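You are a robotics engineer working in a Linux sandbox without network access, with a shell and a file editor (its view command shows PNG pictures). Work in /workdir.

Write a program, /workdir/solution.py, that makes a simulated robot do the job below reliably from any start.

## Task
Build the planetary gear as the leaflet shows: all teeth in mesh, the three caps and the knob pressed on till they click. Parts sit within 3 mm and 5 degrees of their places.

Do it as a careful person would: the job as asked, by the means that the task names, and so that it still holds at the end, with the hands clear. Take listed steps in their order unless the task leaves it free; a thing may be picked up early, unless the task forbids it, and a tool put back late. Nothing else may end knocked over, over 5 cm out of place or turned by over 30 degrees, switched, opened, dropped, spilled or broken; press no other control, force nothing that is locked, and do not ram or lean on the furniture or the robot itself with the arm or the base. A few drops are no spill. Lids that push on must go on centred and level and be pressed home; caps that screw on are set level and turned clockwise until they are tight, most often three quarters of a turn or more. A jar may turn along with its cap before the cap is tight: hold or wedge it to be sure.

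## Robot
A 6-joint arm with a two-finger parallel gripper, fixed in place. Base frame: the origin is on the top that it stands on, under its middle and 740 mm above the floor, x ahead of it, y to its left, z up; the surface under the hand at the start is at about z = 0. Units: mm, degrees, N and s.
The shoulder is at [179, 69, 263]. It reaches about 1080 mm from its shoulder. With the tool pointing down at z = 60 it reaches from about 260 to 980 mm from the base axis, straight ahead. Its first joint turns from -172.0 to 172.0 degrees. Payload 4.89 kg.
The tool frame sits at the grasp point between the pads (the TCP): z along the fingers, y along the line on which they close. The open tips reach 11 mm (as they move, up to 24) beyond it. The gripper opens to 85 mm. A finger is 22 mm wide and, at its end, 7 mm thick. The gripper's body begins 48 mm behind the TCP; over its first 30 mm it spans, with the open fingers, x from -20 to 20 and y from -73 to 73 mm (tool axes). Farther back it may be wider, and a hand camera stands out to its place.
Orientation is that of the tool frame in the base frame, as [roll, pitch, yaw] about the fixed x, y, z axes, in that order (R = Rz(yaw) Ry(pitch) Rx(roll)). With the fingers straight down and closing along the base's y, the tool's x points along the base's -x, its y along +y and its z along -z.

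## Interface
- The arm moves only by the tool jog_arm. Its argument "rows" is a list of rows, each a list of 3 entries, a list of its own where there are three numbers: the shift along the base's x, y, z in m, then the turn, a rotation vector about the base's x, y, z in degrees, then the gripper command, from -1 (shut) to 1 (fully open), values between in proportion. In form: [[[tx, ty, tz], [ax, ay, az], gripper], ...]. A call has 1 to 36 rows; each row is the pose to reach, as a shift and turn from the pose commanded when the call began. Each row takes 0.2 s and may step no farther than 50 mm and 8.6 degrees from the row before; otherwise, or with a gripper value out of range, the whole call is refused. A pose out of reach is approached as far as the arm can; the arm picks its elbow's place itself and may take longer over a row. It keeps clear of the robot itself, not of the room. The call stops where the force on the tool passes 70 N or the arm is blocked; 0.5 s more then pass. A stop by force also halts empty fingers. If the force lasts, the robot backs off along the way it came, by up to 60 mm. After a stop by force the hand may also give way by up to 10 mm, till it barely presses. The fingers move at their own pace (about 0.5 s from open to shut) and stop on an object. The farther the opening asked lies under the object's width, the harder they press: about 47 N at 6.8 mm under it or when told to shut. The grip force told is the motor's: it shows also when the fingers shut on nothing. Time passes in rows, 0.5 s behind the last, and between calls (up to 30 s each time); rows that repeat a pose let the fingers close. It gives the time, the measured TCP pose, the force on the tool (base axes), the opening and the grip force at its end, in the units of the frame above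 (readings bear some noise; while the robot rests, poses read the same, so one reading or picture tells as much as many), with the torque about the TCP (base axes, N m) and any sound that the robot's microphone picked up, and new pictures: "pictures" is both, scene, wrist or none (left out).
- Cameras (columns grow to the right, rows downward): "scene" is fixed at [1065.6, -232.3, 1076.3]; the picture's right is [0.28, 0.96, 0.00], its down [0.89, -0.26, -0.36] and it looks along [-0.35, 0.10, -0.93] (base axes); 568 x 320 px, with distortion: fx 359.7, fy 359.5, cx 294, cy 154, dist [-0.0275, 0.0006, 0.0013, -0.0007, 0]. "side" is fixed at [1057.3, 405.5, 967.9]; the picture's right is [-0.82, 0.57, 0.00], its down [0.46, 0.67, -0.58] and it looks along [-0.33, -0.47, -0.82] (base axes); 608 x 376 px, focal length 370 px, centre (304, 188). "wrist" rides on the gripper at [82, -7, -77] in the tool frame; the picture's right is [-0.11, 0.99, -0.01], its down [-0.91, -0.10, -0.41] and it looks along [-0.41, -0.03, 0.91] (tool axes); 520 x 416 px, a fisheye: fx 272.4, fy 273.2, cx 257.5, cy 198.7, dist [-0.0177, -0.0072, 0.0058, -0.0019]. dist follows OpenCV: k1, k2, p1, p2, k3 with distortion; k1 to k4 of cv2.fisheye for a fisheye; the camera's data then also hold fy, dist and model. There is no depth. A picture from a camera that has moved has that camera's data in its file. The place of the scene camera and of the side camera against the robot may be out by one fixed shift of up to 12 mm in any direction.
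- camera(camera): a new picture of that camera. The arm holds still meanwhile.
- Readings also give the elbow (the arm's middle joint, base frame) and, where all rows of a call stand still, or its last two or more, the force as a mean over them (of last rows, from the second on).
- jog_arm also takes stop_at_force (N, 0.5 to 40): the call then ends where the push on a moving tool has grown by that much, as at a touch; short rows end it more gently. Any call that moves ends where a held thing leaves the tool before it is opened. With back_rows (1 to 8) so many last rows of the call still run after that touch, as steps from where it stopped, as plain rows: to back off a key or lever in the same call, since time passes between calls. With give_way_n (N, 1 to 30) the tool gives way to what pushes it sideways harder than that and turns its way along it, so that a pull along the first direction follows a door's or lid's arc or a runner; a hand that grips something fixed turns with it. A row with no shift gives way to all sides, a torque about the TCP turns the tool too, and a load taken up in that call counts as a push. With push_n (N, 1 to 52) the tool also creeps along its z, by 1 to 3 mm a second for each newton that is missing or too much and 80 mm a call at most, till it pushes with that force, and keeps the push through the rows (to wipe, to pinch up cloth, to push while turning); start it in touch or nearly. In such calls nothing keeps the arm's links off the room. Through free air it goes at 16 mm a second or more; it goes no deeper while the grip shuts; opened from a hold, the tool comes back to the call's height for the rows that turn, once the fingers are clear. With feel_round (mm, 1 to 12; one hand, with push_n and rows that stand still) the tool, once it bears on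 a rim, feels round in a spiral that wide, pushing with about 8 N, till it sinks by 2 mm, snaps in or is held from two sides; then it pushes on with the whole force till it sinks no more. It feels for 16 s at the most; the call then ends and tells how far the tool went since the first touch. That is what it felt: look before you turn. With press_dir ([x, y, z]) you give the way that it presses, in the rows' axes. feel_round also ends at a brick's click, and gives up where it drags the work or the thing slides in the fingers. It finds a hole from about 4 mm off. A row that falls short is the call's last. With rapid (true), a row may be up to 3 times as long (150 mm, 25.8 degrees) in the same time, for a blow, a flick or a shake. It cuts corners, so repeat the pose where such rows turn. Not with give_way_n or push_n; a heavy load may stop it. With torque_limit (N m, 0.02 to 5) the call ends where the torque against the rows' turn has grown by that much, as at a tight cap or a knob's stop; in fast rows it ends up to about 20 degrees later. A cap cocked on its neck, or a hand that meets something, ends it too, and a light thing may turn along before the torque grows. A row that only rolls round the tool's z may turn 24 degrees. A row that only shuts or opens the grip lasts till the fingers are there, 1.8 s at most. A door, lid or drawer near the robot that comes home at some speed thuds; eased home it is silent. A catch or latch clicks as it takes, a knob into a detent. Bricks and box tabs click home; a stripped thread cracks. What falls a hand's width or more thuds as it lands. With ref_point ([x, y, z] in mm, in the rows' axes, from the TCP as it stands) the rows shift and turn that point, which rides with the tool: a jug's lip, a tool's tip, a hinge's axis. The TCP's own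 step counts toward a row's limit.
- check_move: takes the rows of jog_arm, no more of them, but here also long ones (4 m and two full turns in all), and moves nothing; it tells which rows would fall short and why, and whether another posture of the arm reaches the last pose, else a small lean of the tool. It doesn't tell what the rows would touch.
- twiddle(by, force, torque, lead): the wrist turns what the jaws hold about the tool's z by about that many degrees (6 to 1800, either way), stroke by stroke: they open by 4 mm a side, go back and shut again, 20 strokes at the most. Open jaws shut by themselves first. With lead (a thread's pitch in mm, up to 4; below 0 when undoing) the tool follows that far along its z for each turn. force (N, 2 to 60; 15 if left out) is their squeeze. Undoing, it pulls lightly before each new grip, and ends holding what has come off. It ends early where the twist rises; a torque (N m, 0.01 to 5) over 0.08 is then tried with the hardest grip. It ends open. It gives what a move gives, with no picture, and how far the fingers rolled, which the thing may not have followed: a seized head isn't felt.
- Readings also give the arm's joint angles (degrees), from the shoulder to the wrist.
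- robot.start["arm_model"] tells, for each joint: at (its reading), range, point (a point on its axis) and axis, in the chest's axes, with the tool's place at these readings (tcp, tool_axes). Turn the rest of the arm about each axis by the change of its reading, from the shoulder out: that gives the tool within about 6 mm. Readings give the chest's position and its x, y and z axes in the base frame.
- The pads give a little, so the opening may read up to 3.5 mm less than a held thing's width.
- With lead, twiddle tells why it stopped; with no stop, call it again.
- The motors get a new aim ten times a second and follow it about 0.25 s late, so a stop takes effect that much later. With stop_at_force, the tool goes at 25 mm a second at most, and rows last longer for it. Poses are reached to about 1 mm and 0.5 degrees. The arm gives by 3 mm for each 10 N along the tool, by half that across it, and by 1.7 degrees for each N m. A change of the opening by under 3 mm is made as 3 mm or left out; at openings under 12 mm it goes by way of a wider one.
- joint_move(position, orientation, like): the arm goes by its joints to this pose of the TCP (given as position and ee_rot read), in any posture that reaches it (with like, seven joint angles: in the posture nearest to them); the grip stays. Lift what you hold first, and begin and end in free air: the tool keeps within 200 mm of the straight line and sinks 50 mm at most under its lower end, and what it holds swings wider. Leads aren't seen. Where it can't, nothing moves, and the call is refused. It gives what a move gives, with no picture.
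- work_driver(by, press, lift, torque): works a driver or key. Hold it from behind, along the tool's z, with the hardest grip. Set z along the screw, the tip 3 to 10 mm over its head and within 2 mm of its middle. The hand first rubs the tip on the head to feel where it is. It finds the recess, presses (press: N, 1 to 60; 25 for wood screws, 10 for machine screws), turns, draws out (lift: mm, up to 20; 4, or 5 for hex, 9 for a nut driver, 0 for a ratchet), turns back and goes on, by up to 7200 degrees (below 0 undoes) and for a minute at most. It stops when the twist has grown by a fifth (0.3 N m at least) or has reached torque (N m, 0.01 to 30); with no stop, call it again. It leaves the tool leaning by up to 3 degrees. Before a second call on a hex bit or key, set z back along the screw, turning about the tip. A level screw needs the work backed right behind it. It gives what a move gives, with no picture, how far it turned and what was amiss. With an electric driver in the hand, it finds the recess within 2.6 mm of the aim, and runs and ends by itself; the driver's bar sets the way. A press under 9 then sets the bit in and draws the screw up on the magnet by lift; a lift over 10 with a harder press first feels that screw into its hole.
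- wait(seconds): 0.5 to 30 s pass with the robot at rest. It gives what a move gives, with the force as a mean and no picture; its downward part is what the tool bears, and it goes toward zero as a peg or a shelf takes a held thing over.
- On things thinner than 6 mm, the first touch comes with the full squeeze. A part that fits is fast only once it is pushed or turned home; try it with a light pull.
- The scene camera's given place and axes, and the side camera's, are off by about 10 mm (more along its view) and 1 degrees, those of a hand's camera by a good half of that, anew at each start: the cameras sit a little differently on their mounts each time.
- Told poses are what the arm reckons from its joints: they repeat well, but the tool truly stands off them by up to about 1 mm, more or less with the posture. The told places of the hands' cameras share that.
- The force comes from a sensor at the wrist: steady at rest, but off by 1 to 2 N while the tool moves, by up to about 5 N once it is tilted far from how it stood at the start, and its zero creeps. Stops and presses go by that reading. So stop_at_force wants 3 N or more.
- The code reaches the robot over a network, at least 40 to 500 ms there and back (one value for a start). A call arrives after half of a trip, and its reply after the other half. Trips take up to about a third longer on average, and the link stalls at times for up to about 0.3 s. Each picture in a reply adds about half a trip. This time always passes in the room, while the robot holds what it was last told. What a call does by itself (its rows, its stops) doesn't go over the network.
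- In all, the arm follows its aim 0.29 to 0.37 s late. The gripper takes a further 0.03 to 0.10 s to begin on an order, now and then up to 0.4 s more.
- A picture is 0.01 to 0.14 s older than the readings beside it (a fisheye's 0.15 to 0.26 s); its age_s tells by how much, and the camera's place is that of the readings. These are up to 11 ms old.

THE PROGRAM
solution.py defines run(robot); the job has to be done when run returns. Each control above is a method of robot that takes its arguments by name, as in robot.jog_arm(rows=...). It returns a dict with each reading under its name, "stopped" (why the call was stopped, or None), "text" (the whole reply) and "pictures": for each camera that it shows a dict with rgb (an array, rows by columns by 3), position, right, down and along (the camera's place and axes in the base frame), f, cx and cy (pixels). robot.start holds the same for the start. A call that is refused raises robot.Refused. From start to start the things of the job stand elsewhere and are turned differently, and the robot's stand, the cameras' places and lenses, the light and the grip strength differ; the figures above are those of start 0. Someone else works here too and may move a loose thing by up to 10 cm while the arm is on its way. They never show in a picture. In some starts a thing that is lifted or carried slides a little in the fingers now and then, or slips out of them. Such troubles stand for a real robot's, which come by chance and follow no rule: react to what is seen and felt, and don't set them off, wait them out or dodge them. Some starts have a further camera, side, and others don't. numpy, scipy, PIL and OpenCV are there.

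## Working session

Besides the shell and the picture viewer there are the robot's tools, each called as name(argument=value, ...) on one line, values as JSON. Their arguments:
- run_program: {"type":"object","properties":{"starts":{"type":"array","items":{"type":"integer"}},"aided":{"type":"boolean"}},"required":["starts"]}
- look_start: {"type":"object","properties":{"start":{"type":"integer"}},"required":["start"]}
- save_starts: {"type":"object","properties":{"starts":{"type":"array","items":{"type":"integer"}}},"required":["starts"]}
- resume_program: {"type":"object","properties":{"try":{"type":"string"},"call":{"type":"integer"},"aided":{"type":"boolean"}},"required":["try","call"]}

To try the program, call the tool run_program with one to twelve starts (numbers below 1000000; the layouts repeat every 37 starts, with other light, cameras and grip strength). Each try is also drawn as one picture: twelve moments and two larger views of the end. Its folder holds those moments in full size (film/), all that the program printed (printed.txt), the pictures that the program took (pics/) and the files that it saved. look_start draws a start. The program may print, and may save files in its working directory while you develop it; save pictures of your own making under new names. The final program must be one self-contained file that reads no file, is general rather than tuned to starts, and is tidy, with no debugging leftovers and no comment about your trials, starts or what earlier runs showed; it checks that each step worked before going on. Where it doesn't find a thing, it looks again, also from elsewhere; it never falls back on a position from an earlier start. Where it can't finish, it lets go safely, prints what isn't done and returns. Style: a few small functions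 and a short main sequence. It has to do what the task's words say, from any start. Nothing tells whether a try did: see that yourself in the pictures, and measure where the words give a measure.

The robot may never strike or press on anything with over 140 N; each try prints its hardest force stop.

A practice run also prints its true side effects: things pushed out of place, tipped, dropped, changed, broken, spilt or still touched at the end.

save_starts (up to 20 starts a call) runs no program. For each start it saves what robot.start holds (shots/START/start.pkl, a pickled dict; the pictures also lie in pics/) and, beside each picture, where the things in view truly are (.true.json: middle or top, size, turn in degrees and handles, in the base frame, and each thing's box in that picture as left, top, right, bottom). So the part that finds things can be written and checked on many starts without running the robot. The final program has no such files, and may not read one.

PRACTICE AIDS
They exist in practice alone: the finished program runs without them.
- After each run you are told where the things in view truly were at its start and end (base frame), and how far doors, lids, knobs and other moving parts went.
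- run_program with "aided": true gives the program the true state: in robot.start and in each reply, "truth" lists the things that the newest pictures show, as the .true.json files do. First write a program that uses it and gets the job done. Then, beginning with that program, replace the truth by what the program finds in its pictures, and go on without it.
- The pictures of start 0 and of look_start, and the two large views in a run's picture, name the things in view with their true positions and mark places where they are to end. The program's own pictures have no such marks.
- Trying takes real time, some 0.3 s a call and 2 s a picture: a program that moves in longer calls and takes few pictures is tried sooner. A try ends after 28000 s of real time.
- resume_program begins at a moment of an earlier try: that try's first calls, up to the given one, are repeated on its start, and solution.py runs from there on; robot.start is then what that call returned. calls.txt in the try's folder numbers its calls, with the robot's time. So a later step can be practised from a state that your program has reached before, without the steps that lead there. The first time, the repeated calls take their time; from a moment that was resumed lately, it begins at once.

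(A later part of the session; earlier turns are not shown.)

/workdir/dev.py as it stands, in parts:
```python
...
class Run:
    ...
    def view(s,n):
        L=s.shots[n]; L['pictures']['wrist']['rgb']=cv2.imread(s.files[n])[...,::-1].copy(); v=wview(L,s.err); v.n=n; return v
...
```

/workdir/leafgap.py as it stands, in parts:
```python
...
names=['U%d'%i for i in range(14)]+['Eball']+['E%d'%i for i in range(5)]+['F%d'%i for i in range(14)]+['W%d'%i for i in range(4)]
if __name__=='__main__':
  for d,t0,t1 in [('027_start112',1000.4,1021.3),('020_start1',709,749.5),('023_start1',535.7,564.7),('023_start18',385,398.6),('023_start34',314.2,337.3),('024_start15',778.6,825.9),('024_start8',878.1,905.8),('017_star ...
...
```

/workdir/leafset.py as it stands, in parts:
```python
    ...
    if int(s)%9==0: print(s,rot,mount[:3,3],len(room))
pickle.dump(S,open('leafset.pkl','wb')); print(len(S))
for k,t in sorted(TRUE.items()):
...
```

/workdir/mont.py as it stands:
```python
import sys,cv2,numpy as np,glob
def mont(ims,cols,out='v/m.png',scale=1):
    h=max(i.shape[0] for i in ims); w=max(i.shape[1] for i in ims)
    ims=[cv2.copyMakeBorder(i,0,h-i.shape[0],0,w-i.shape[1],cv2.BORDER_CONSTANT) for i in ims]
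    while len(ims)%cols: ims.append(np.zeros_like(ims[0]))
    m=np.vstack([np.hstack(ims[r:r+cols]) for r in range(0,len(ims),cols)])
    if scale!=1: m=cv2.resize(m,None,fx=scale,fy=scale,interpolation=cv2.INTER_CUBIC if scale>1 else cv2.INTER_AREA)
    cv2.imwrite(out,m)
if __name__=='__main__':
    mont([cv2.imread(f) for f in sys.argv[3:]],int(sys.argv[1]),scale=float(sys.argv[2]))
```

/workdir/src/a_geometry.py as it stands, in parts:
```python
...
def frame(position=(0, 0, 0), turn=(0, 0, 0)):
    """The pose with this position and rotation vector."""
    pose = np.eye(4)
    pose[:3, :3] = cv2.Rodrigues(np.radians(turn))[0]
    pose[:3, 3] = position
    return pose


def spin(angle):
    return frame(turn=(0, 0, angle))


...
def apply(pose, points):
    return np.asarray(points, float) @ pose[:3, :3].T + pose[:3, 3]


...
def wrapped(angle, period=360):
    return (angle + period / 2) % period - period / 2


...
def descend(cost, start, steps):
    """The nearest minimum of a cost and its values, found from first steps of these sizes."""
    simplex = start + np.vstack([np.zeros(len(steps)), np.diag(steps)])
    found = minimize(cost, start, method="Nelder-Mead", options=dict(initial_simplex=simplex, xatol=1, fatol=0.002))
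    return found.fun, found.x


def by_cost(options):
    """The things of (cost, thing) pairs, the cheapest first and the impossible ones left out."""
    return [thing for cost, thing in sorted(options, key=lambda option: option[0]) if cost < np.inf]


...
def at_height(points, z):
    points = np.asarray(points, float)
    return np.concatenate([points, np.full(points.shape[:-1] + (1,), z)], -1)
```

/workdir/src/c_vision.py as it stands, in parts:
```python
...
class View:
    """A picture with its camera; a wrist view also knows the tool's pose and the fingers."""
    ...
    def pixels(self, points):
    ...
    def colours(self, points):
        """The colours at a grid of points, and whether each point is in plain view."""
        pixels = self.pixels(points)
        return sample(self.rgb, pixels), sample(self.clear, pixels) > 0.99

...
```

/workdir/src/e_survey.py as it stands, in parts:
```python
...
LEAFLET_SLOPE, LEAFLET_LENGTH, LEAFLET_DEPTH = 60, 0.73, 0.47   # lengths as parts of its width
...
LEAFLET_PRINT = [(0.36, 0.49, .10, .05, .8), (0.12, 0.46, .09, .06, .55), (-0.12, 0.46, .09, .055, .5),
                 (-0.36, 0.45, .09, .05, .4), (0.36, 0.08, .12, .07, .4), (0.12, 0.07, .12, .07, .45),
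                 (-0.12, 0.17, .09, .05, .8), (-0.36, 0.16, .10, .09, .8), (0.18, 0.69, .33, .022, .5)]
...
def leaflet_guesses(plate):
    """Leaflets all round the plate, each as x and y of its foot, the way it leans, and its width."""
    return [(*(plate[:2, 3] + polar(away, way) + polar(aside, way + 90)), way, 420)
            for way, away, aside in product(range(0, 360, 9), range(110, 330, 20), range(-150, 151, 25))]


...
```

```bash
cd /workdir && cat > leaf1.py <<'E'
from dev import *
S=pickle.load(open('leafset.pkl','rb'))
across, up = np.meshgrid(np.linspace(-.49, .49, 40), np.linspace(.01, LEAFLET_LENGTH - .01, 30))
ink = sum(dark / (1 + (((across - a) / w) ** 2 + ((up - u) / h) ** 2) ** 3) for a, u, w, h, dark in LEAFLET_PRINT)
face = apply(frame(turn=(0, -LEAFLET_SLOPE, 0)), at_height(np.stack([up, across], -1), 0))
def one(view,leaflet,level=-5):
    x, y, way, width = leaflet
    rgb, shown = view.colours(apply(frame((x, y, level), (0, 0, way)), face * width))
    if shown.mean()<=0.2: return 0,shown.mean()
    light = rgb.mean(2)[shown]
    return np.cov(light, ink[shown])[0, 1] / (light.std() + 1) / ink[shown].std(), shown.mean()
def mis(views,l,level=-5): return sum(np.prod(one(v,l,level)) for v in views)
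def load(s):
    D=S[s]; W=[View(P,T,85) for P,T in D['wrist']]
    return D,[View(P) for P in D['room']]+W[:2],W[2:7],W[7]
def err(l,t):
    e=np.subtract(l,t); e[2]=wrapped(e[2]); e[:2]=spin(-t[2])[:2,:2]@e[:2]; return e
if __name__=='__main__':
  for s in sorted(S)[int(sys.argv[1])::2]:
    D,views,pv,close=load(s); t=time.time()
    G=leaflet_guesses(D['plate']); sc=np.array([mis(views[:1],g) for g in G]); o=np.argsort(sc)
    res=[descend(lambda l:mis(views,l),G[i],(12,12,4,20)) for i in o[:8]]
    good=[norm(err(l,D['leaflet'])[:2])<25 for c,l in res]
    c0,l0=descend(lambda l:mis(views,l),D['leaflet'],(12,12,4,20))
    c1,l1=descend(lambda l:mis([close],l,D['level']),l0,(12,12,4,20))
    print(s,''.join('x.'[1-g] for g in good),f'true {c0:.2f}',np.array([one(v,l0) for v in views]).T.ravel(),f'false {min([c for (c,l),g in zip(res,good) if not g]+[0]):.2f}','close',np.array(one(close,l1,D['level'])),err(l0,D['leaflet']).round(),flush=True)
E
(OMP_NUM_THREADS=1 python leaf1.py 0 > l0.txt & OMP_NUM_THREADS=1 python leaf1.py 1 > l1.txt; wait); sort -n l0.txt l1.txt
```

```text
0 xxxxxxxx true -1.96 [-0.79 -0.51 -0.74 -0.75  0.91  1.    0.42  0.55] false 0.00 close [-0.74  0.99] [ 8. -2.  1.  0.]
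1 xxxxxxx. true -1.82 [-0.75 -0.75 -0.18 -0.6   1.    1.    1.    0.23] false -0.88 close [-0.77  0.99] [10. 10. -0. -9.]
2 xxxxxxxx true -2.28 [-0.73 -0.69 -0.8  -0.74  0.98  1.    0.53  0.62] false 0.00 close [-0.75  0.98] [-8. -1.  1. -9.]
3 xxxxxxxx true -2.10 [-0.46 -0.74 -0.76 -0.73  1.    1.    0.54  0.67] false 0.00 close [-0.78  0.99] [ 7.  8. -0.  2.]
4 xxxxxxxx true -1.92 [-0.56 -0.74 -0.2  -0.73  1.    1.    1.    0.58] false 0.00 close [-0.76  0.99] [-6. -8. -0. -2.]
5 x.xxxxx. true -2.36 [-0.64 -0.63 -0.73 -0.7   0.83  1.    0.74  0.93] false -1.25 close [-0.75  0.99] [-11.  -8.   2. -12.]
6 xxxx.xxx true -2.01 [-0.3  -0.74 -0.78 -0.78  0.91  1.    0.61  0.66] false -1.16 close [-0.76  0.99] [ 7. -3. -1. -4.]
7 xxxxxxxx true -1.77 [-0.74 -0.77 -0.29  0.    1.    1.    0.9   0.13] false 0.00 close [-0.75  0.99] [ 1. -1.  1. -4.]
8 xxxxxxxx true -1.68 [-0.6  -0.53 -0.25 -0.66  1.    1.    0.95  0.47] false 0.00 close [-0.77  0.99] [-5. -7. -0. 12.]
9 xxxxx..x true -2.08 [-0.47 -0.71 -0.75 -0.69  1.    1.    0.83  0.41] false -1.07 close [-0.74  0.97] [-1. -5.  0.  4.]
10 xxxxxxx. true -2.03 [-0.46 -0.71 -0.73 -0.81  0.96  1.    0.87  0.31] false -0.54 close [-0.71  0.99] [ 4.  2.  1. -3.]
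11 ........ true -1.51 [-0.75 -0.76 -0.02 -0.04  0.95  1.    0.83  0.81] false -1.52 close [-0.77  0.96] [-33.   3.  -0. -18.]
12 xxxxxxxx true -2.18 [-0.6  -0.5  -0.81 -0.76  1.    1.    0.49  0.9 ] false 0.00 close [-0.77  1.  ] [ -5.  -9.   0. -12.]
13 xxx.xxx. true -1.79 [-0.49 -0.57 -0.67 -0.75  0.7   0.99  0.98  0.3 ] false -0.44 close [-0.7  1. ] [  4. -11.   1.  -0.]
14 xxx.x... true -2.19 [-0.54 -0.51 -0.76 -0.75  0.97  1.    1.    0.53] false -0.85 close [-0.78  1.  ] [-2. -1. -0. -7.]
15 .....x.. true -1.49 [-0.13 -0.61 -0.75  0.    1.    1.    1.    0.14] false -0.86 close [-0.78  1.  ] [-0.  6.  0. 17.]
16 xxxx...x true -1.98 [-0.39 -0.67 -0.7  -0.76  1.    1.    1.    0.27] false -0.91 close [-0.76  0.99] [-2.  4. -0.  5.]
17 xxxxxxxx true -2.00 [-0.67 -0.06 -0.73 -0.72  1.    0.96  0.99  0.78] false 0.00 close [-0.78  1.  ] [ 7. -3. -0. -9.]
18 xxxxxx.x true -1.93 [-0.69 -0.47 -0.73 -0.79  1.    1.    0.73  0.3 ] false -0.75 close [-0.75  1.  ] [ 2. -4. -1. -6.]
19 xxxx.x.x true -1.79 [-0.37 -0.69 -0.67 -0.81  0.99  0.99  0.77  0.27] false -0.64 close [-0.76  0.99] [ 0. -2. -1.  3.]
20 xxxxxxxx true -2.48 [-0.73 -0.68 -0.8  -0.71  1.    1.    0.81  0.61] false 0.00 close [-0.75  0.99] [-4.  4.  0. -9.]
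21 xxxxxxxx true -2.34 [-0.7  -0.47 -0.79 -0.78  1.    0.99  0.98  0.5 ] false 0.00 close [-0.76  1.  ] [  5.   4.  -0. -11.]
22 xxxxxx.x true -1.69 [-0.38 -0.29 -0.64 -0.71  1.    1.    0.85  0.66] false -0.83 close [-0.78  0.97] [ 1.  5. -0.  2.]
23 .xxx.x.x true -2.05 [-0.35 -0.73 -0.72 -0.77  0.89  1.    0.77  0.6 ] false -1.14 close [-0.77  0.99] [ 8.  3. -1. -6.]
24 xxxxxxxx true -1.88 [-0.74 -0.6   0.   -0.75  0.96  1.    0.1   0.76] false 0.00 close [-0.72  1.  ] [ 2. -6.  1. -1.]
25 xxxxxxx. true -1.43 [-0.66 -0.39 -0.23 -0.73  0.99  1.    1.    0.2 ] false -0.46 close [-0.77  1.  ] [ 1.  3.  4. -3.]
26 xxxx.xx. true -2.47 [-0.71 -0.46 -0.72 -0.74  0.96  1.    0.86  0.96] false -1.09 close [-0.77  1.  ] [ -6.   6.   0. -15.]
27 xxxxxxxx true -2.32 [-0.73 -0.55 -0.72 -0.74  1.    1.    0.69  0.73] false 0.00 close [-0.75  0.98] [ 9. -6.  1. -2.]
28 xx...... true -1.22 [-0.55 -0.68  0.01  0.    1.    1.    1.    0.13] false -1.22 close [-0.74  0.97] [-27.   7.  -0. -16.]
29 xxxxxxxx true -2.12 [-0.75 -0.56 -0.54 -0.67  1.    1.    1.    0.4 ] false 0.00 close [-0.71  0.98] [-1.  7.  1. 11.]
30 xxxxxx.x true -1.90 [-0.63 -0.5  -0.63 -0.75  0.96  1.    0.33  0.78] false -1.07 close [-0.77  0.99] [ 3. -3. -0. -5.]
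31 xxxxxx.. true -1.84 [-0.55 -0.61 -0.69 -0.79  0.85  1.    0.43  0.59] false -0.88 close [-0.76  0.99] [-4.  0.  1. -0.]
32 xxx.xxxx true -1.88 [-0.61 -0.19 -0.77 -0.8   0.97  1.    0.95  0.47] false -1.03 close [-0.78  0.49] [ -2. -10.   0. -18.]
33 xxxxxxxx true -2.06 [-0.69 -0.65 -0.55 -0.62  0.98  1.    0.64  0.61] false 0.00 close [-0.83  0.4 ] [ 7. 13. -2.  8.]
34 xxxxx.xx true -1.92 [-0.56 -0.57 -0.8  -0.81  0.92  0.99  0.72  0.33] false -0.96 close [-0.77  0.99] [  8.   1.  -0. -11.]
35 xxxxxxxx true -1.58 [-0.69 -0.34 -0.26 -0.74  1.    1.    1.    0.41] false 0.00 close [0.   0.03] [-1.  7. -0. 14.]
36 xxxxxxxx true -2.22 [-0.7  -0.44 -0.59 -0.76  0.97  1.    0.92  0.74] false 0.00 close [-0.79  0.26] [-10.  -7.   1. -14.]
38 xxxxxxxx true -1.75 [-0.66 -0.66 -0.69 -0.62  0.97  1.    0.2   0.51] false 0.00 close [-0.77  0.99] [ 2.  5.  2. 10.]
43 xxxxxx.. true -1.88 [-0.78 -0.64  0.   -0.62  1.    1.    0.15  0.74] false -0.99 close [-0.72  1.  ] [16.  4. -1. -7.]
44 xx.xxx.. true -1.47 [-0.46 -0.63  0.   -0.47  0.9   1.    0.    0.9 ] false -1.43 close [-0.76  1.  ] [14.  7. -0.  1.]
45 ........ true -1.33 [ 0.08 -0.62 -0.8   0.    1.    1.    1.    0.17] false -0.86 close [-0.76  0.97] [-4.  3.  0. -4.]
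46 xxxxxxxx true -1.84 [-0.7  -0.31 -0.77 -0.76  1.    1.    0.64  0.45] false 0.00 close [-0.74  0.96] [-9. -2.  0. -8.]
50 xxxxx... true -2.02 [-0.65 -0.31 -0.82 -0.72  0.98  1.    0.58  0.83] false -0.94 close [-0.76  1.  ] [ 6.  5.  0. -8.]
52 xxxxxxx. true -1.51 [-0.5  -0.5  -0.6   0.    1.    1.    0.86  0.12] false -0.80 close [-0.77  0.98] [ -4. -10.   1.   2.]
55 xxxxx.xx true -1.29 [-0.69 -0.13 -0.69 -0.81  0.9   1.    0.39  0.33] false -0.53 close [-0.78  1.  ] [ 7. -2.  1. 12.]
62 xxxxx... true -1.76 [-0.61 -0.49 -0.68 -0.69  0.91  1.    0.65  0.4 ] false -0.93 close [-0.78  1.  ] [ 4.  0.  1. 14.]
71 xxxxxxxx true -1.98 [-0.52 -0.45 -0.74 -0.63  0.96  1.    0.94  0.53] false 0.00 close [-0.74  0.98] [-3. -1. -0. -9.]
72 xxxxxxxx true -1.52 [-0.62 -0.53 -0.19 -0.6   1.    1.    0.99  0.29] false 0.00 close [-0.77  0.97] [ -1.  -4.  -0. -21.]
75 xxxx.xxx true -1.77 [-0.31 -0.7  -0.32 -0.74  1.    1.    0.56  0.79] false -0.90 close [-0.74  0.99] [-1.  8.  2. -6.]
76 xxxxxxxx true -2.10 [-0.57 -0.4  -0.8  -0.79  1.    1.    0.66  0.75] false 0.00 close [-0.74  0.99] [-0.  4.  0.  2.]
89 xxxxxxxx true -1.96 [-0.55 -0.75 -0.3  -0.69  1.    1.    1.    0.53] false 0.00 close [-0.77  0.99] [-3. -9.  1.  6.]
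111 x.xxxx.x true -1.27 [-0.18 -0.51 -0.67 -0.73  0.92  1.    0.47  0.38] false -0.91 close [-0.76  0.97] [-0. -3. -0. 21.]
112 xxxxxxxx true -1.41 [-0.45 -0.52 -0.58 -0.58  0.82  1.    0.59  0.32] false 0.00 close [-0.73  0.99] [-8.  4.  1. 16.]
113 xxxxxxxx true -1.61 [-0.75 -0.64  0.   -0.66  0.69  1.    0.    0.67] false 0.00 close [-0.74  0.99] [16. -0.  1. -5.]
114 xxxxxxxx true -1.63 [-0.68 -0.43  0.   -0.77  1.    1.    0.04  0.67] false 0.00 close [-0.75  0.99] [ 2. -4.  0. -3.]
115 x..xxxx. true -1.50 [-0.38 -0.25 -0.55 -0.71  0.97  1.    1.    0.47] false -0.78 close [-0.76  1.  ] [-10.   8.   1.  28.]
116 xxxxxxxx true -2.48 [-0.77 -0.75 -0.72 -0.46  0.96  1.    0.8   0.92] false 0.00 close [-0.76  0.99] [  3.  -1.  -0. -15.]
117 ........ true -1.27 [ 0.26 -0.74 -0.61 -0.63  1.    1.    0.62  0.67] false -0.46 close [-0.79  1.  ] [-6. -8.  0. -2.]
118 xxxx...x true -1.88 [-0.79 -0.75 -0.72 -0.74  0.7   1.    0.33  0.46] false -0.70 close [-0.75  1.  ] [ 9. -4.  0. -4.]
119 xxxx.xxx true -1.79 [-0.62 -0.28 -0.71 -0.6   1.    1.    0.7   0.65] false -1.52 close [-0.77  1.  ] [ -0. -13.   0.   1.]
120 xx.xxxxx true -2.21 [-0.71 -0.51 -0.77 -0.75  1.    1.    0.73  0.57] false -0.82 close [-0.73  0.98] [-5.  3.  0. -4.]
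121 xxxxxxxx true -2.24 [-0.62 -0.56 -0.81 -0.76  1.    1.    0.86  0.48] false 0.00 close [-0.77  0.99] [0. 2. 1. 5.]
122 xxxxxxxx true -1.74 [-0.55 -0.72 -0.58 -0.5   0.96  1.    0.5   0.4 ] false 0.00 close [-0.76  1.  ] [10.  4.  0.  2.]
123 xxxxxxxx true -2.27 [-0.74 -0.59 -0.73 -0.75  1.    1.    0.83  0.44] false 0.00 close [-0.76  0.98] [-8.  1. -0. -5.]
124 xxxxxxxx true -2.44 [-0.55 -0.74 -0.78 -0.74  1.    1.    0.76  0.74] false 0.00 close [-0.78  1.  ] [-5.  2.  1.  3.]
125 xxxxx.x. true -1.54 [-0.72 -0.54 -0.6   0.    1.    1.    0.46  0.05] false -0.54 close [-0.77  0.99] [-6.  6.  1. -7.]
126 xxxxx.xx true -1.59 [-0.58 -0.62 -0.25 -0.65  1.    1.    0.63  0.37] false -0.54 close [-0.77  0.98] [ 5. -5.  5.  7.]
127 xxxxxxx. true -1.93 [-0.54 -0.48 -0.69 -0.77  1.    1.    0.74  0.52] false -0.97 close [-0.77  1.  ] [-5. -6.  0.  8.]
128 ........ true -1.87 [-0.75 -0.75  0.   -0.57  0.97  1.    0.    0.68] false -1.87 close [-0.77  1.  ] [ 22. -21.   0.   3.]
129 xxxxxxxx true -1.94 [-0.65 -0.65 -0.33 -0.69  1.    1.    0.76  0.55] false 0.00 close [-0.7   0.97] [  6.  -1.  -3. -12.]
130 xxx..xx. true -1.95 [-0.69 -0.38 -0.69 -0.67  1.    1.    0.89  0.39] false -0.42 close [-0.75  0.99] [ -2.   8.  -0. -15.]
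131 xx.xxx.. true -1.22 [-0.31 -0.59 -0.13 -0.59  1.    1.    1.    0.32] false -1.28 close [-0.77  1.  ] [  4. -19.   2.  11.]
132 x.xxx... true -2.13 [-0.41 -0.54 -0.75 -0.74  0.95  1.    0.91  0.68] false -1.10 close [-0.75  0.99] [ -6.  -6.  -0. -10.]
133 ......x. true -1.65 [-0.53 -0.55 -0.84 -0.79  1.    1.    0.44  0.26] false -1.24 close [-0.74  0.98] [-0.  9. -1. 18.]
134 xxx.x... true -2.29 [-0.74 -0.63 -0.72 -0.66  1.    0.98  0.6   0.75] false -1.32 close [-0.74  1.  ] [ 11.  -1.  -1. -10.]
135 ........ true -1.86 [-0.32 -0.62 -0.54 -0.6   0.85  1.    0.88  0.83] false -0.47 close [0.   0.12] [-2.  5.  0. -5.]
136 .x....x. true -1.94 [-0.26 -0.76 -0.78 -0.45  1.    1.    0.98  0.34] false -1.33 close [-0.77  1.  ] [  3. -15.   0.  -5.]
137 xxxx..xx true -2.01 [-0.33 -0.74 -0.63 -0.66  0.92  1.    0.62  0.88] false -1.06 close [-0.75  1.  ] [ -4. -10.   1.  -4.]
138 xxxxxxxx true -2.25 [-0.73 -0.6  -0.8  -0.72  1.    1.    0.7   0.49] false 0.00 close [-0.74  0.97] [-2.  5. -1.  3.]
139 xxxxxxx. true -1.89 [-0.46 -0.46 -0.76 -0.63  0.97  1.    0.96  0.39] false -0.36 close [-0.77  0.99] [  6.   0.  -1. -23.]
140 ........ true -1.40 [-0.44 -0.52 -0.25 -0.52  1.    1.    0.97  0.38] false -1.49 close [-0.77  1.  ] [-13.  21.   2.  20.]
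141 xxxx.x.. true -2.28 [-0.68 -0.74 -0.72 -0.73  0.76  1.    0.89  0.53] false -0.53 close [-0.71  1.  ] [ 1. -6. -1.  2.]
142 xxx.x.x. true -2.07 [-0.44 -0.69 -0.63 -0.61  0.91  1.    0.85  0.72] false -0.81 close [-0.78  0.99] [-1.  4.  0. -3.]
143 xxxxx..x true -1.94 [-0.61 -0.62 -0.77 -0.83  0.87  1.    0.74  0.27] false -0.65 close [-0.77  0.96] [ 3. -0.  1. 10.]
144 xxxxxxx. true -1.69 [-0.31 -0.76 -0.53 -0.51  0.99  1.    0.62  0.58] false -1.11 close [-0.72  1.  ] [ 9. -3.  1.  2.]
145 xxxxxxxx true -1.90 [-0.39 -0.45 -0.71 -0.75  1.    1.    0.95  0.52] false 0.00 close [-0.75  0.98] [-2. 11.  1. 11.]
146 xxxxxxxx true -2.14 [-0.7  -0.54 -0.77 -0.8   1.    1.    0.94  0.24] false 0.00 close [-0.77  0.97] [-5. -5. -0. -3.]
```

```bash
cd /workdir && cat > leaf2.py <<'E'
from leaf1 import *
rng=np.random.default_rng(int(sys.argv[1]))
def many(views,G,level=-5):
    G=np.array(G); tot=np.zeros(len(G))
    for i in range(0,len(G),400):
        g=G[i:i+400]; c,s_=np.cos(np.radians(g[:,2]))[:,None],np.sin(np.radians(g[:,2]))[:,None]; f=face.reshape(-1,3)*420
        P=np.stack([g[:,:1]+c*f[:,0]-s_*f[:,1],g[:,1:2]+s_*f[:,0]+c*f[:,1],level+0*c+f[:,2]],-1)
        for v in views:
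            rgb,sh=v.colours(P); L=rgb.mean(2); n=np.maximum(sh.sum(1),2); k=ink.ravel()[None]
            mL,mk=(L*sh).sum(1)/n,(k*sh).sum(1)/n
            dL,dk=(L-mL[:,None])*sh,(k-mk[:,None])*sh
            r=(dL*dk).sum(1)/n/(np.sqrt((dL**2).sum(1)/n)+1)/np.sqrt((dk**2).sum(1)/n+1e-9)
            tot[i:i+400]+=r*sh.mean(1)*(sh.mean(1)>0.2)
    return tot
for s in sorted(S)[int(sys.argv[1])::2]:
    D,views,pv,close=load(s); out=[]
    for rep in range(2):
        V=views if rep==0 else [views[0]]+views[-2:]
        G=leaflet_guesses(frame(rng.uniform(-10,10,3))@D['plate']); o=np.argsort(many(V,G))
        res=[descend(lambda l:mis(V,l),G[i],(12,12,4,20)) for i in o[:12]]
        good=[norm(err(l,D['leaflet'])[:2])<40 for c,l in res]
        out.append(''.join('x.'[1-g] for g in good)+f' {min([c for (c,l),g in zip(res,good) if g]+[0]):.2f} {min([c for (c,l),g in zip(res,good) if not g]+[0]):.2f}')
    o=np.argsort(many([close],G))
    res=[descend(lambda l:mis([close],l),G[i],(12,12,4,20)) for i in o[:24]]
    good=[norm(err(l,D['leaflet'])[:2])<20 for c,l in res]
    out.append(''.join('x.'[1-g] for g in good[:12])+f' {min([c for (c,l),g in zip(res,good) if g]+[0]):.2f} {min([c for (c,l),g in zip(res,good) if not g]+[0]):.2f}')
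    print(s,' | '.join(out),err(by_cost(res)[0],D['leaflet']).round(),flush=True)
E
(OMP_NUM_THREADS=1 python leaf2.py 0 > l0.txt & OMP_NUM_THREADS=1 python leaf2.py 1 > l1.txt; wait); sort -n l0.txt l1.txt
```

```text
0 xxxxxxxxxxxx -1.96 0.00 | xxxxxxxxxxx. -1.46 -0.65 | xxxxxxx..xxx -0.74 -0.39 [-4.  3.  0. -9.]
1 xxxxxxxx.xx. -1.82 -0.94 | xxxxxxxx..x. -1.10 -0.58 | xxxx.xxx.... -0.77 -0.41 [-5.  1. -0. -1.]
2 xxxxxxxxxxxx -2.28 0.00 | xxxxxxxxxxxx -1.60 0.00 | xxxxxxx...x. -0.74 -0.33 [ -1.   3.   1. -12.]
3 xxxxxxxxxxxx -2.11 0.00 | xxxxxxxxxxxx -1.38 0.00 | xxxxx..xxx.. -0.77 -0.46 [ 3.  5. -0. -4.]
4 xxxxxxxxxxxx -1.98 0.00 | xxxxxxxxxxxx -1.30 0.00 | xxx.xx..x... -0.76 -0.43 [ 7. -1.  1. -4.]
5 xxxxxxxxxxxx -2.36 0.00 | xxxxxxxxx.xx -1.75 -1.04 | xxxxxx....x. -0.74 -0.45 [ -3.   4.   1. -15.]
6 xxxxxxxxxxx. -2.01 -1.15 | xxxxxxxxxx.x -1.44 -0.85 | xxxx.x.x.xx. -0.76 -0.43 [ 7.  0. -0. -5.]
7 xxxxxxxxxxxx -1.77 0.00 | xxxxxxxxxxxx -1.04 0.00 | xxx.xxx.xx.x -0.75 -0.44 [-2. -0. -0. -1.]
8 xxxxxxxxx.x. -1.68 -1.00 | xxxx.x....x. -1.28 -0.85 | xxxx.x...... -0.77 -0.43 [-4.  2. -0. -1.]
9 xxxxxxxxxxxx -2.08 0.00 | xxxxxxxxxxxx -1.42 0.00 | xxxx.xxx.xx. -0.73 -0.46 [-6.  4.  0.  1.]
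10 xxxxxxx.x.x. -2.03 -0.96 | xxxxxxx...x. -1.37 -0.69 | xxxxxxx.x.xx -0.75 -0.43 [-3. -1.  1. -1.]
11 xxxxxxxxxxxx -1.52 0.00 | xxxxxxxxxxxx -0.95 0.00 | xxxxxx.x.xx. -0.74 -0.44 [ 2. -7.  0. -4.]
12 xxxxxxxxxxxx -2.20 0.00 | xxxxxxxxxxxx -1.69 0.00 | xxxxxxxx.xxx -0.77 -0.42 [-0. -1.  0. -7.]
13 xxxxxxxx.x.. -1.79 -0.81 | xxxx........ -1.31 -0.95 | xxxxxx....x. -0.76 -0.42 [-5. -1.  0. -7.]
14 xxxxxx.x..xx -2.19 -1.16 | xxxxxx.....x -1.70 -1.34 | xxxx.x.xx.x. -0.78 -0.45 [ -3.  -5.  -0. -10.]
15 xxxxxx..xx.. -1.49 -0.76 | ............ 0.00 -0.82 | xxx.xx...x.. -0.78 -0.31 [-3. -5.  0. -6.]
16 xxxxxxxx.x.. -1.98 -0.88 | xxxxx.xxx..x -1.34 -0.67 | xxxx.x..xx.x -0.75 -0.45 [1. 5. 0. 1.]
17 xxxxxxxxxxxx -2.01 0.00 | xxxxxxxxxxxx -1.96 0.00 | xxxx..x.x... -0.78 -0.42 [ 7. -3. -0. -4.]
18 xxxxx.xxxxxx -1.93 -0.89 | xxxxx.xx..xx -1.51 -0.74 | xxxx..xx.x.x -0.75 -0.49 [ 5. -2.  0. -2.]
19 xxxxxxxx..xx -1.79 -1.04 | xxx......... -1.13 -1.30 | xxxx...xxx.. -0.76 -0.43 [ 0. -3. -1. -2.]
20 xxxxxxxxxxx. -2.48 -1.21 | xxxxxxx.xxx. -1.81 -0.84 | xxxxx....xxx -0.75 -0.41 [  1.  -5.   0. -11.]
21 xxxxxxx.x..x -2.35 -1.19 | xx.xxxxx.x.x -1.88 -0.97 | xxx..x....x. -0.76 -0.41 [-4. -5. -0. -9.]
22 xxxxxx.xxxx. -1.70 -0.83 | xxxxxx..x... -1.49 -0.78 | xxxxxxxx.... -0.75 -0.42 [-1.  3.  0.  4.]
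23 xxxxxxxxxxxx -2.06 0.00 | xxxxxxxxxx.x -1.33 -0.82 | xxx.x...xxxx -0.76 -0.45 [-2. -5. -0.  0.]
24 xxxxxxxxxxxx -1.93 0.00 | xxxxxxxxxxxx -1.33 0.00 | xx.xx.xxx... -0.73 -0.43 [ -8. -11.  -0.  -0.]
25 xxxxxxxxxxxx -1.75 0.00 | xxxx....x... -1.43 -0.56 | xxxxx...xx.. -0.77 -0.44 [-11.  -2.   0.  -4.]
26 xxxxxxx.xxxx -2.47 -1.40 | xxxxxxxxxxx. -2.02 -0.96 | xxxx.x.x...x -0.78 -0.39 [  4.   6.   1. -16.]
27 xxxxxxxxxxxx -2.32 0.00 | xxxxxxxxxxxx -1.79 0.00 | xxxxxxx.x... -0.74 -0.46 [-2. -8. -0. -7.]
28 xxxxxxxxxxxx -1.22 0.00 | xxx.x....... -0.89 -0.75 | xxxx.x.xx.xx -0.72 -0.43 [-11.  -5.  -0.  -0.]
29 xxxxxxx.xxxx -2.12 -1.01 | xxxxxxxxx.xx -1.66 -0.52 | xx.x.x..x..x -0.71 -0.32 [-1.  2.  1. -2.]
30 xxxxxxxxxxx. -1.90 -1.06 | xxxxxxxxxxxx -1.44 0.00 | xxxxxx..x.xx -0.76 -0.40 [ 5.  2. -0. -1.]
31 xxxxxxxxxxxx -1.84 0.00 | xxxxxxxxxxxx -1.31 0.00 | xxxxxx.x.x.. -0.76 -0.46 [-4. -5.  1. -8.]
32 xxxxxxxx.xx. -1.89 -1.04 | xxxxxxxx.xx. -1.72 -0.93 | xxxxxxxxxxxx -0.38 -0.27 [  2.  -2.   1. -27.]
33 xxxxxxxxxxxx -2.06 0.00 | xxxxxxxxxxxx -1.48 0.00 | xxx..xx..xx. -0.35 -0.35 [-262. -181. -141. -115.]
34 xxxxxxxxxxx. -1.92 -0.96 | xxxxxxx.xxx. -1.40 -0.68 | xxxx.x...x.x -0.76 -0.45 [-4. -1.  1. -4.]
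35 xxxxxxxxxxxx -1.63 0.00 | xxxxxx.xx.xx -1.32 -0.52 | ............ 0.00 -0.20 [ -62. -298. -106.  -18.]
36 xxxxxxxxxxxx -2.22 0.00 | xxxxxxxxxx.. -1.86 -0.97 | ............ 0.00 -0.28 [-105. -197.  -89.  -42.]
38 xxxxxxxxxxxx -1.76 0.00 | xxxxxxxxx.xx -1.12 -0.62 | xxxx.x..x.x. -0.77 -0.44 [-2. -3.  1. -4.]
43 xxxxxxxxxxxx -1.88 0.00 | xxxxxxxx.xxx -1.25 -0.71 | xxx.xxxxx... -0.75 -0.40 [-11.   6.  -1.  -0.]
44 xxxxxxxxxxxx -1.47 0.00 | xxxxxxxx.xx. -0.95 -0.51 | xxx...xxxx.x -0.76 -0.42 [  2.  -4.   1. -15.]
45 x........... -0.86 -0.79 | ............ 0.00 -0.61 | xxxxx.x.x... -0.74 -0.36 [  4.   1.   0. -12.]
46 xxxxxxxxxxxx -1.87 0.00 | xxxxxxxx.... -1.56 -0.76 | xxxxxxx..xxx -0.71 -0.40 [  9.  -5.   1. -11.]
50 xxxxxxxxx.x. -2.02 -0.94 | xxxx.xx..xxx -1.73 -0.82 | xxxxx....xx. -0.77 -0.40 [-8. -1.  0. -4.]
52 xxxx.x.xxx.x -1.52 -0.90 | xx.x........ -1.03 -0.66 | xxx.x....... -0.75 -0.35 [  6.   4.   1. -13.]
55 xxxxxxxx.xxx -1.30 -0.93 | xxxxxxxxxxx. -1.20 -0.61 | xxxxxx.x...x -0.77 -0.40 [-4. -0.  0. -1.]
62 xxxxxxxx..x. -1.76 -0.81 | xxxx.x...... -1.34 -0.63 | xxx..x..x... -0.78 -0.40 [-3. -3.  0. -9.]
71 xxxxxxx.xx.x -1.99 -0.98 | xxxxxx...xx. -1.58 -0.80 | xxxxxx..xxx. -0.73 -0.45 [ 0.  0. -0. -5.]
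72 xxxxxx.xxxx. -1.53 -1.19 | xxxxxxxxxx.x -1.15 -0.46 | xxxxx.xx.x.. -0.75 -0.35 [ 3. -5.  0.  1.]
75 xxxxxxxxxxxx -1.78 0.00 | xxxxxxxxx..x -1.16 -0.70 | xxxxx.x.x.x. -0.74 -0.44 [ -6.  -5.   1. -10.]
76 xxxxxxxxxxxx -2.10 0.00 | xxxxxxxxxxxx -1.71 0.00 | xxxxxxx..x.. -0.74 -0.31 [ 3. -0.  1. -8.]
89 xxxxxxxxxxx. -1.96 -0.75 | xxxxxxxx.xxx -1.27 -0.74 | xxx.x..xx... -0.77 -0.35 [-2. -3. -0. -7.]
111 x.xxx.xxxxx. -1.29 -1.36 | .xx.....x..x -0.82 -1.03 | xxxx.xxx..xx -0.75 -0.45 [-1. -4.  0. -5.]
112 xxxxxxxxxxxx -1.41 0.00 | xxxxxxxxx... -0.96 -0.54 | xxxxxx..xx.. -0.74 -0.46 [ 11.   1.   0. -17.]
113 xxxxxxxxxxxx -1.61 0.00 | xxxxxxxxxxxx -1.02 0.00 | xxxxxx.x...x -0.76 -0.40 [ 10.  -1.   0. -12.]
114 xxxxxxxxxxxx -1.62 0.00 | xxxxxxxxxxxx -1.23 0.00 | xxxxx.x.x... -0.74 -0.39 [-6. -4. -1. -5.]
115 xxx.x.xx.... -1.50 -0.95 | xx......x.xx -1.35 -0.93 | xxx.x....xx. -0.76 -0.43 [ 7. -0. -0. -7.]
116 xxxxxxxx..xx -2.49 -1.42 | xxxxxxx...xx -1.79 -1.07 | xxxxx.xx..x. -0.76 -0.43 [  6.   1.  -0. -28.]
117 ............ 0.00 -1.18 | x.....x..x.. -0.72 -0.89 | xxx....xx... -0.79 -0.43 [  3.   4.  -0. -10.]
118 xxxxxxxxxx.x -1.88 -0.96 | xxxxx....... -1.16 -0.69 | xxx..x..xx.x -0.77 -0.42 [-9. -4.  0. -3.]
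119 xxxxxxxxxxx. -1.81 -0.66 | xxxxxxxxxxx. -1.53 -0.53 | xxx.x.x.x... -0.77 -0.39 [  1.   5.  -0. -11.]
120 xxxxxxxxxxxx -2.21 0.00 | xxxxxxxxxxxx -1.74 0.00 | xxxxxx.x..xx -0.72 -0.43 [ -1.  -2.  -1. -11.]
121 xxxxxxxxxxx. -2.24 -1.21 | xxxxxx.xx.x. -1.72 -0.95 | xxxx.x.xx..x -0.76 -0.41 [-1. -5.  1. -3.]
122 xxxxxxxxxxxx -1.74 0.00 | xxxxxx.x...x -1.04 -0.66 | xxxx..xx.... -0.76 -0.43 [ 0.  2. -1. -9.]
123 xxxxxxxxxxxx -2.27 0.00 | xxxxxxxxxxxx -1.69 0.00 | xx.xx.xxxxxx -0.75 -0.44 [  7.  -1.   1. -14.]
124 xxxxxxx.xxxx -2.44 -1.15 | xxxx..xxxx.. -1.72 -0.86 | xxxxx.x..x.x -0.78 -0.42 [ 5. -0.  1. -7.]
125 xxxxxxxxx... -1.54 -0.80 | xxxxx....... -1.00 -0.78 | xxxxx.x.xx.. -0.76 -0.44 [-3.  1.  0. -2.]
126 xxxxxxxxx.xx -1.59 -0.83 | xxxx.x...... -1.09 -0.83 | xxxx....x... -0.76 -0.36 [-2.  5. -0. -5.]
127 xxxxxxxx.... -1.93 -0.99 | xx.xx.xxx... -1.47 -0.78 | xx.xxxxx..x. -0.78 -0.48 [ 1.  6. -0. -8.]
128 xxxxxxxxxx.x -1.87 -1.04 | xxxxxxxxxxx. -1.18 -0.66 | xxx.xx.....x -0.77 -0.40 [1. 1. 0. 1.]
129 xxxxxxxxxxxx -2.11 0.00 | xxxxxxxxxxxx -1.54 0.00 | xxxxxxxx.... -0.73 -0.46 [ 0. -1.  0. -5.]
130 xxxxxxxxx.xx -1.95 -0.80 | xxxxxx.x...x -1.57 -0.72 | xxxxx..x...x -0.75 -0.41 [  2.  -3.  -0. -19.]
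131 xxxxxxxxxxxx -1.29 0.00 | .x.xx..xx... -0.99 -0.91 | xxx.x.xxx.x. -0.77 -0.38 [-4. -4.  0. -1.]
132 xxxxxxxx.x.x -2.18 -1.10 | xxx...x..x.. -1.70 -0.72 | xxxxxxx...x. -0.76 -0.44 [ 3.  1. -0. -8.]
133 xx.xxxxxx..x -1.66 -0.93 | ..x....x..xx -0.85 -0.72 | xxxxxxxxxx.. -0.72 -0.42 [-4. -1. -0.  2.]
134 xxxxxxxxxx.x -2.29 -1.23 | xxxx.xx..xxx -1.70 -0.97 | xxx.xxxx..x. -0.76 -0.44 [ 0.  4. -0. -7.]
135 xxxxxxxxxx.x -1.87 -1.10 | xxxxxx.x.xxx -1.41 -0.89 | ............ 0.00 -0.44 [-198.  242.  130. -112.]
136 xxxxx...x... -1.94 -0.79 | x.....x..... -1.33 -0.60 | xxxxx.....x. -0.78 -0.45 [-3.  1.  1. -6.]
137 xxxxxxxxxxxx -2.01 0.00 | xxxxxxxxxxx. -1.32 -0.78 | xxxxxx...x.. -0.75 -0.39 [-3. -2. -0. -5.]
138 xxxxxxxxxxxx -2.25 0.00 | xxxxxxxxxxxx -1.67 0.00 | xxxxxxx.x.xx -0.73 -0.43 [ 9.  1. -0. -4.]
139 xxxxxxxxxx.. -1.90 -0.96 | xxxx......x. -1.46 -1.06 | xxxx..xx.... -0.76 -0.42 [-4.  4. -1. -9.]
140 xxx.xxxxxxxx -1.50 -1.20 | xx...x.xxx.. -0.96 -0.95 | xxxxx...x.x. -0.78 -0.38 [ 2. -6.  1. -2.]
141 xxxxxxx.xxx. -2.31 -1.23 | xxxxxxx...x. -1.64 -0.94 | xxxxxx...... -0.74 -0.39 [-9.  0. -0. -6.]
142 xxxxxxxxxxxx -2.07 0.00 | xxxxxxxxxxxx -1.40 0.00 | xxxxxx.....x -0.77 -0.45 [ 1. -1.  0. -7.]
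143 xxxxxxxxxxx. -1.95 -0.94 | xxxxx...x..x -1.34 -0.68 | xxxxx.x.xx.x -0.74 -0.37 [-3. -5.  1.  5.]
144 xxxxxxxxxxx. -1.69 -1.10 | xxxxxxxxxx.x -0.93 -0.83 | xxx.x.xxx... -0.75 -0.48 [-3.  0. -0. -7.]
145 xxxxxxxxxxxx -1.91 0.00 | xxxxxxx.x..x -1.54 -0.77 | xxxx.x.xxx.. -0.74 -0.44 [ 2. -6.  1. -1.]
146 xxxxx.x.xxxx -2.15 -1.09 | xxxxx...x.x. -1.62 -0.52 | xxxxxx.x...x -0.75 -0.33 [  4.   9.  -0. -10.]
```

```bash
cd /workdir && cat > leaf3.py <<'E'
from leaf1 import *
rows=[]
for s in (135,117,45,111,15):
    D,views,pv,close=load(s); ims=[]
    x,y,way,w=D['leaflet']
    for v in views:
        im=np.asarray(v.lens['rgb'])[...,::-1].copy()
        P=v.pixels(apply(frame((x,y,D['level']),(0,0,way)),face*w))
        for line in (P[0],P[-1],P[:,0],P[:,-1]): cv2.polylines(im,[np.int32(line)],False,(0,0,255),1)
        ims.append(cv2.resize(im,(400,270)))
    rows.append(np.hstack(ims))
cv2.imwrite('leaf3.png',np.vstack(rows))
E
OMP_NUM_THREADS=1 python leaf3.py
```

```text
(no output)
```

View /workdir/leaf3.png

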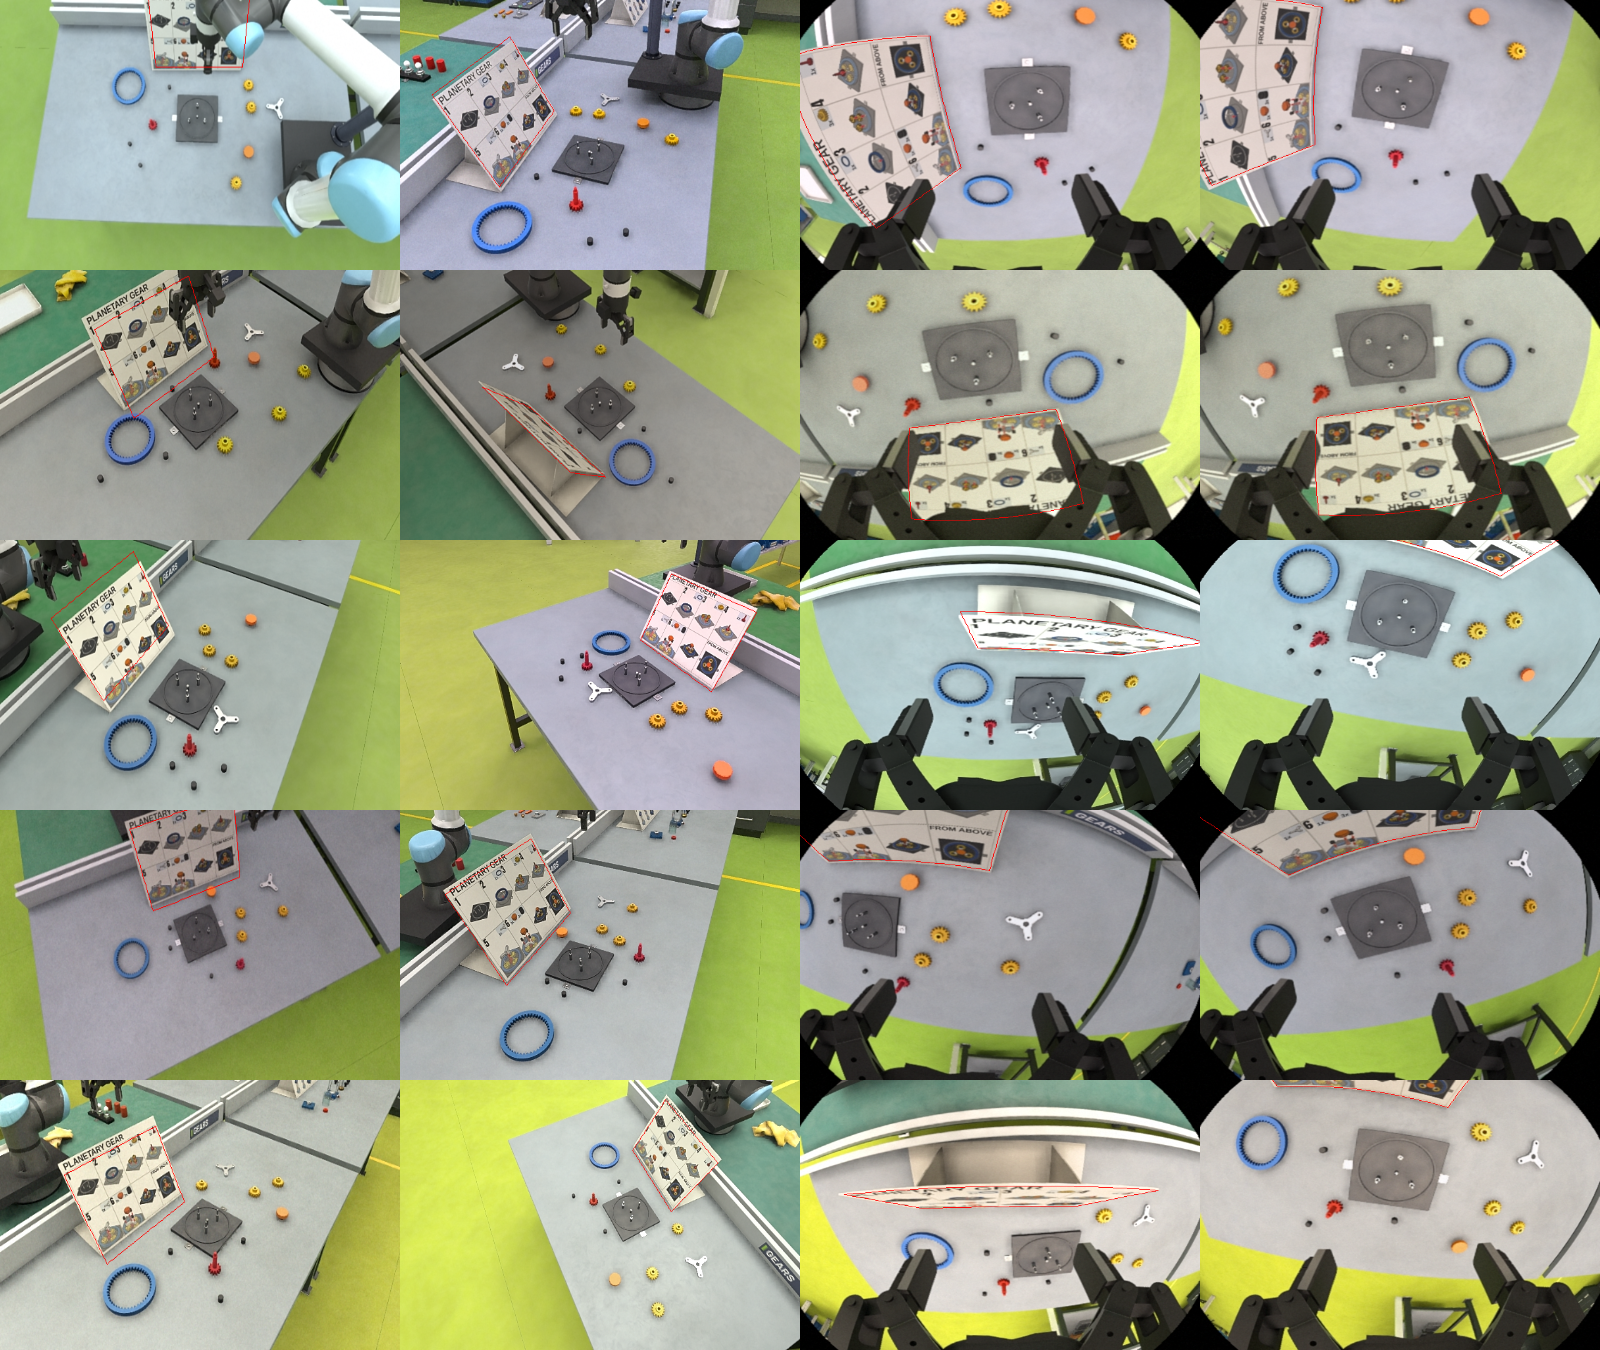

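```bash
cd /workdir && cat runs/0*/moves.txt | grep -o -E "stopped.*|ended.*" | sed -E 's/[0-9]+/N/g; s/PIC.*//' | sort | uniq -c | sort -rn | head; grep -n -B2 -A10 "def travel" src/g_arm.py; grep -n "misses = \|self.misses" src/g_arm.py; cat ed.py
```

```text
   1458 stopped in row N: the force on the tool changed by as much as was ask 
   1012 stopped in row N: the force on the tool changed by as much as was aske 
    408 stopped in row N: it sank and bears again, or is held from two sides;  
     50 stopped in row N: the held thing left the tool; the commanded pose is  
     12 stopped in row N: the held thing left the tool; the commanded pose is 
      1 stopped in row N: the arm was blocked (upper arm on something outside) 
104-        self.misses.pop()
105-
106:    def travel(self, goal):
107-        """Goes to a pose round or over whatever is in between."""
108-        path = self.room.route(self.aim, goal, self.hand())
109-        if path is None or not self.follow(path) or norm(step_between(self.pose, goal)) > 6:
110-            lost = len(self.load) and not self.holding()
111-            raise Trouble("the part slipped out of the fingers" if lost else "the arm found no clear way")
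112-
113-    def view(self):
114-        self.follow([self.aim] * 3, pictures="wrist")
115-        return View(self.reply["pictures"]["wrist"], self.pose, self.gap, self.mount_error)
116-
14:        self.opening, self.clicked, self.misses = OPEN, False, []
86:        barred, roll = list(self.misses), to_posture(self.pose)[5]
102:        self.misses.append(tool)
104:        self.misses.pop()
def sub(p,a,b):
    s=open('/workdir/src/'+p).read(); assert s.count(a)==1,(p,a,s.count(a)); open('/workdir/src/'+p,'w').write(s.replace(a,b))
def between(p,a,b,new):
    s=open('/workdir/src/'+p).read(); i=s.index(a); j=s.index(b,i) if b else len(s); open('/workdir/src/'+p,'w').write(s[:i]+new+s[j:])
```

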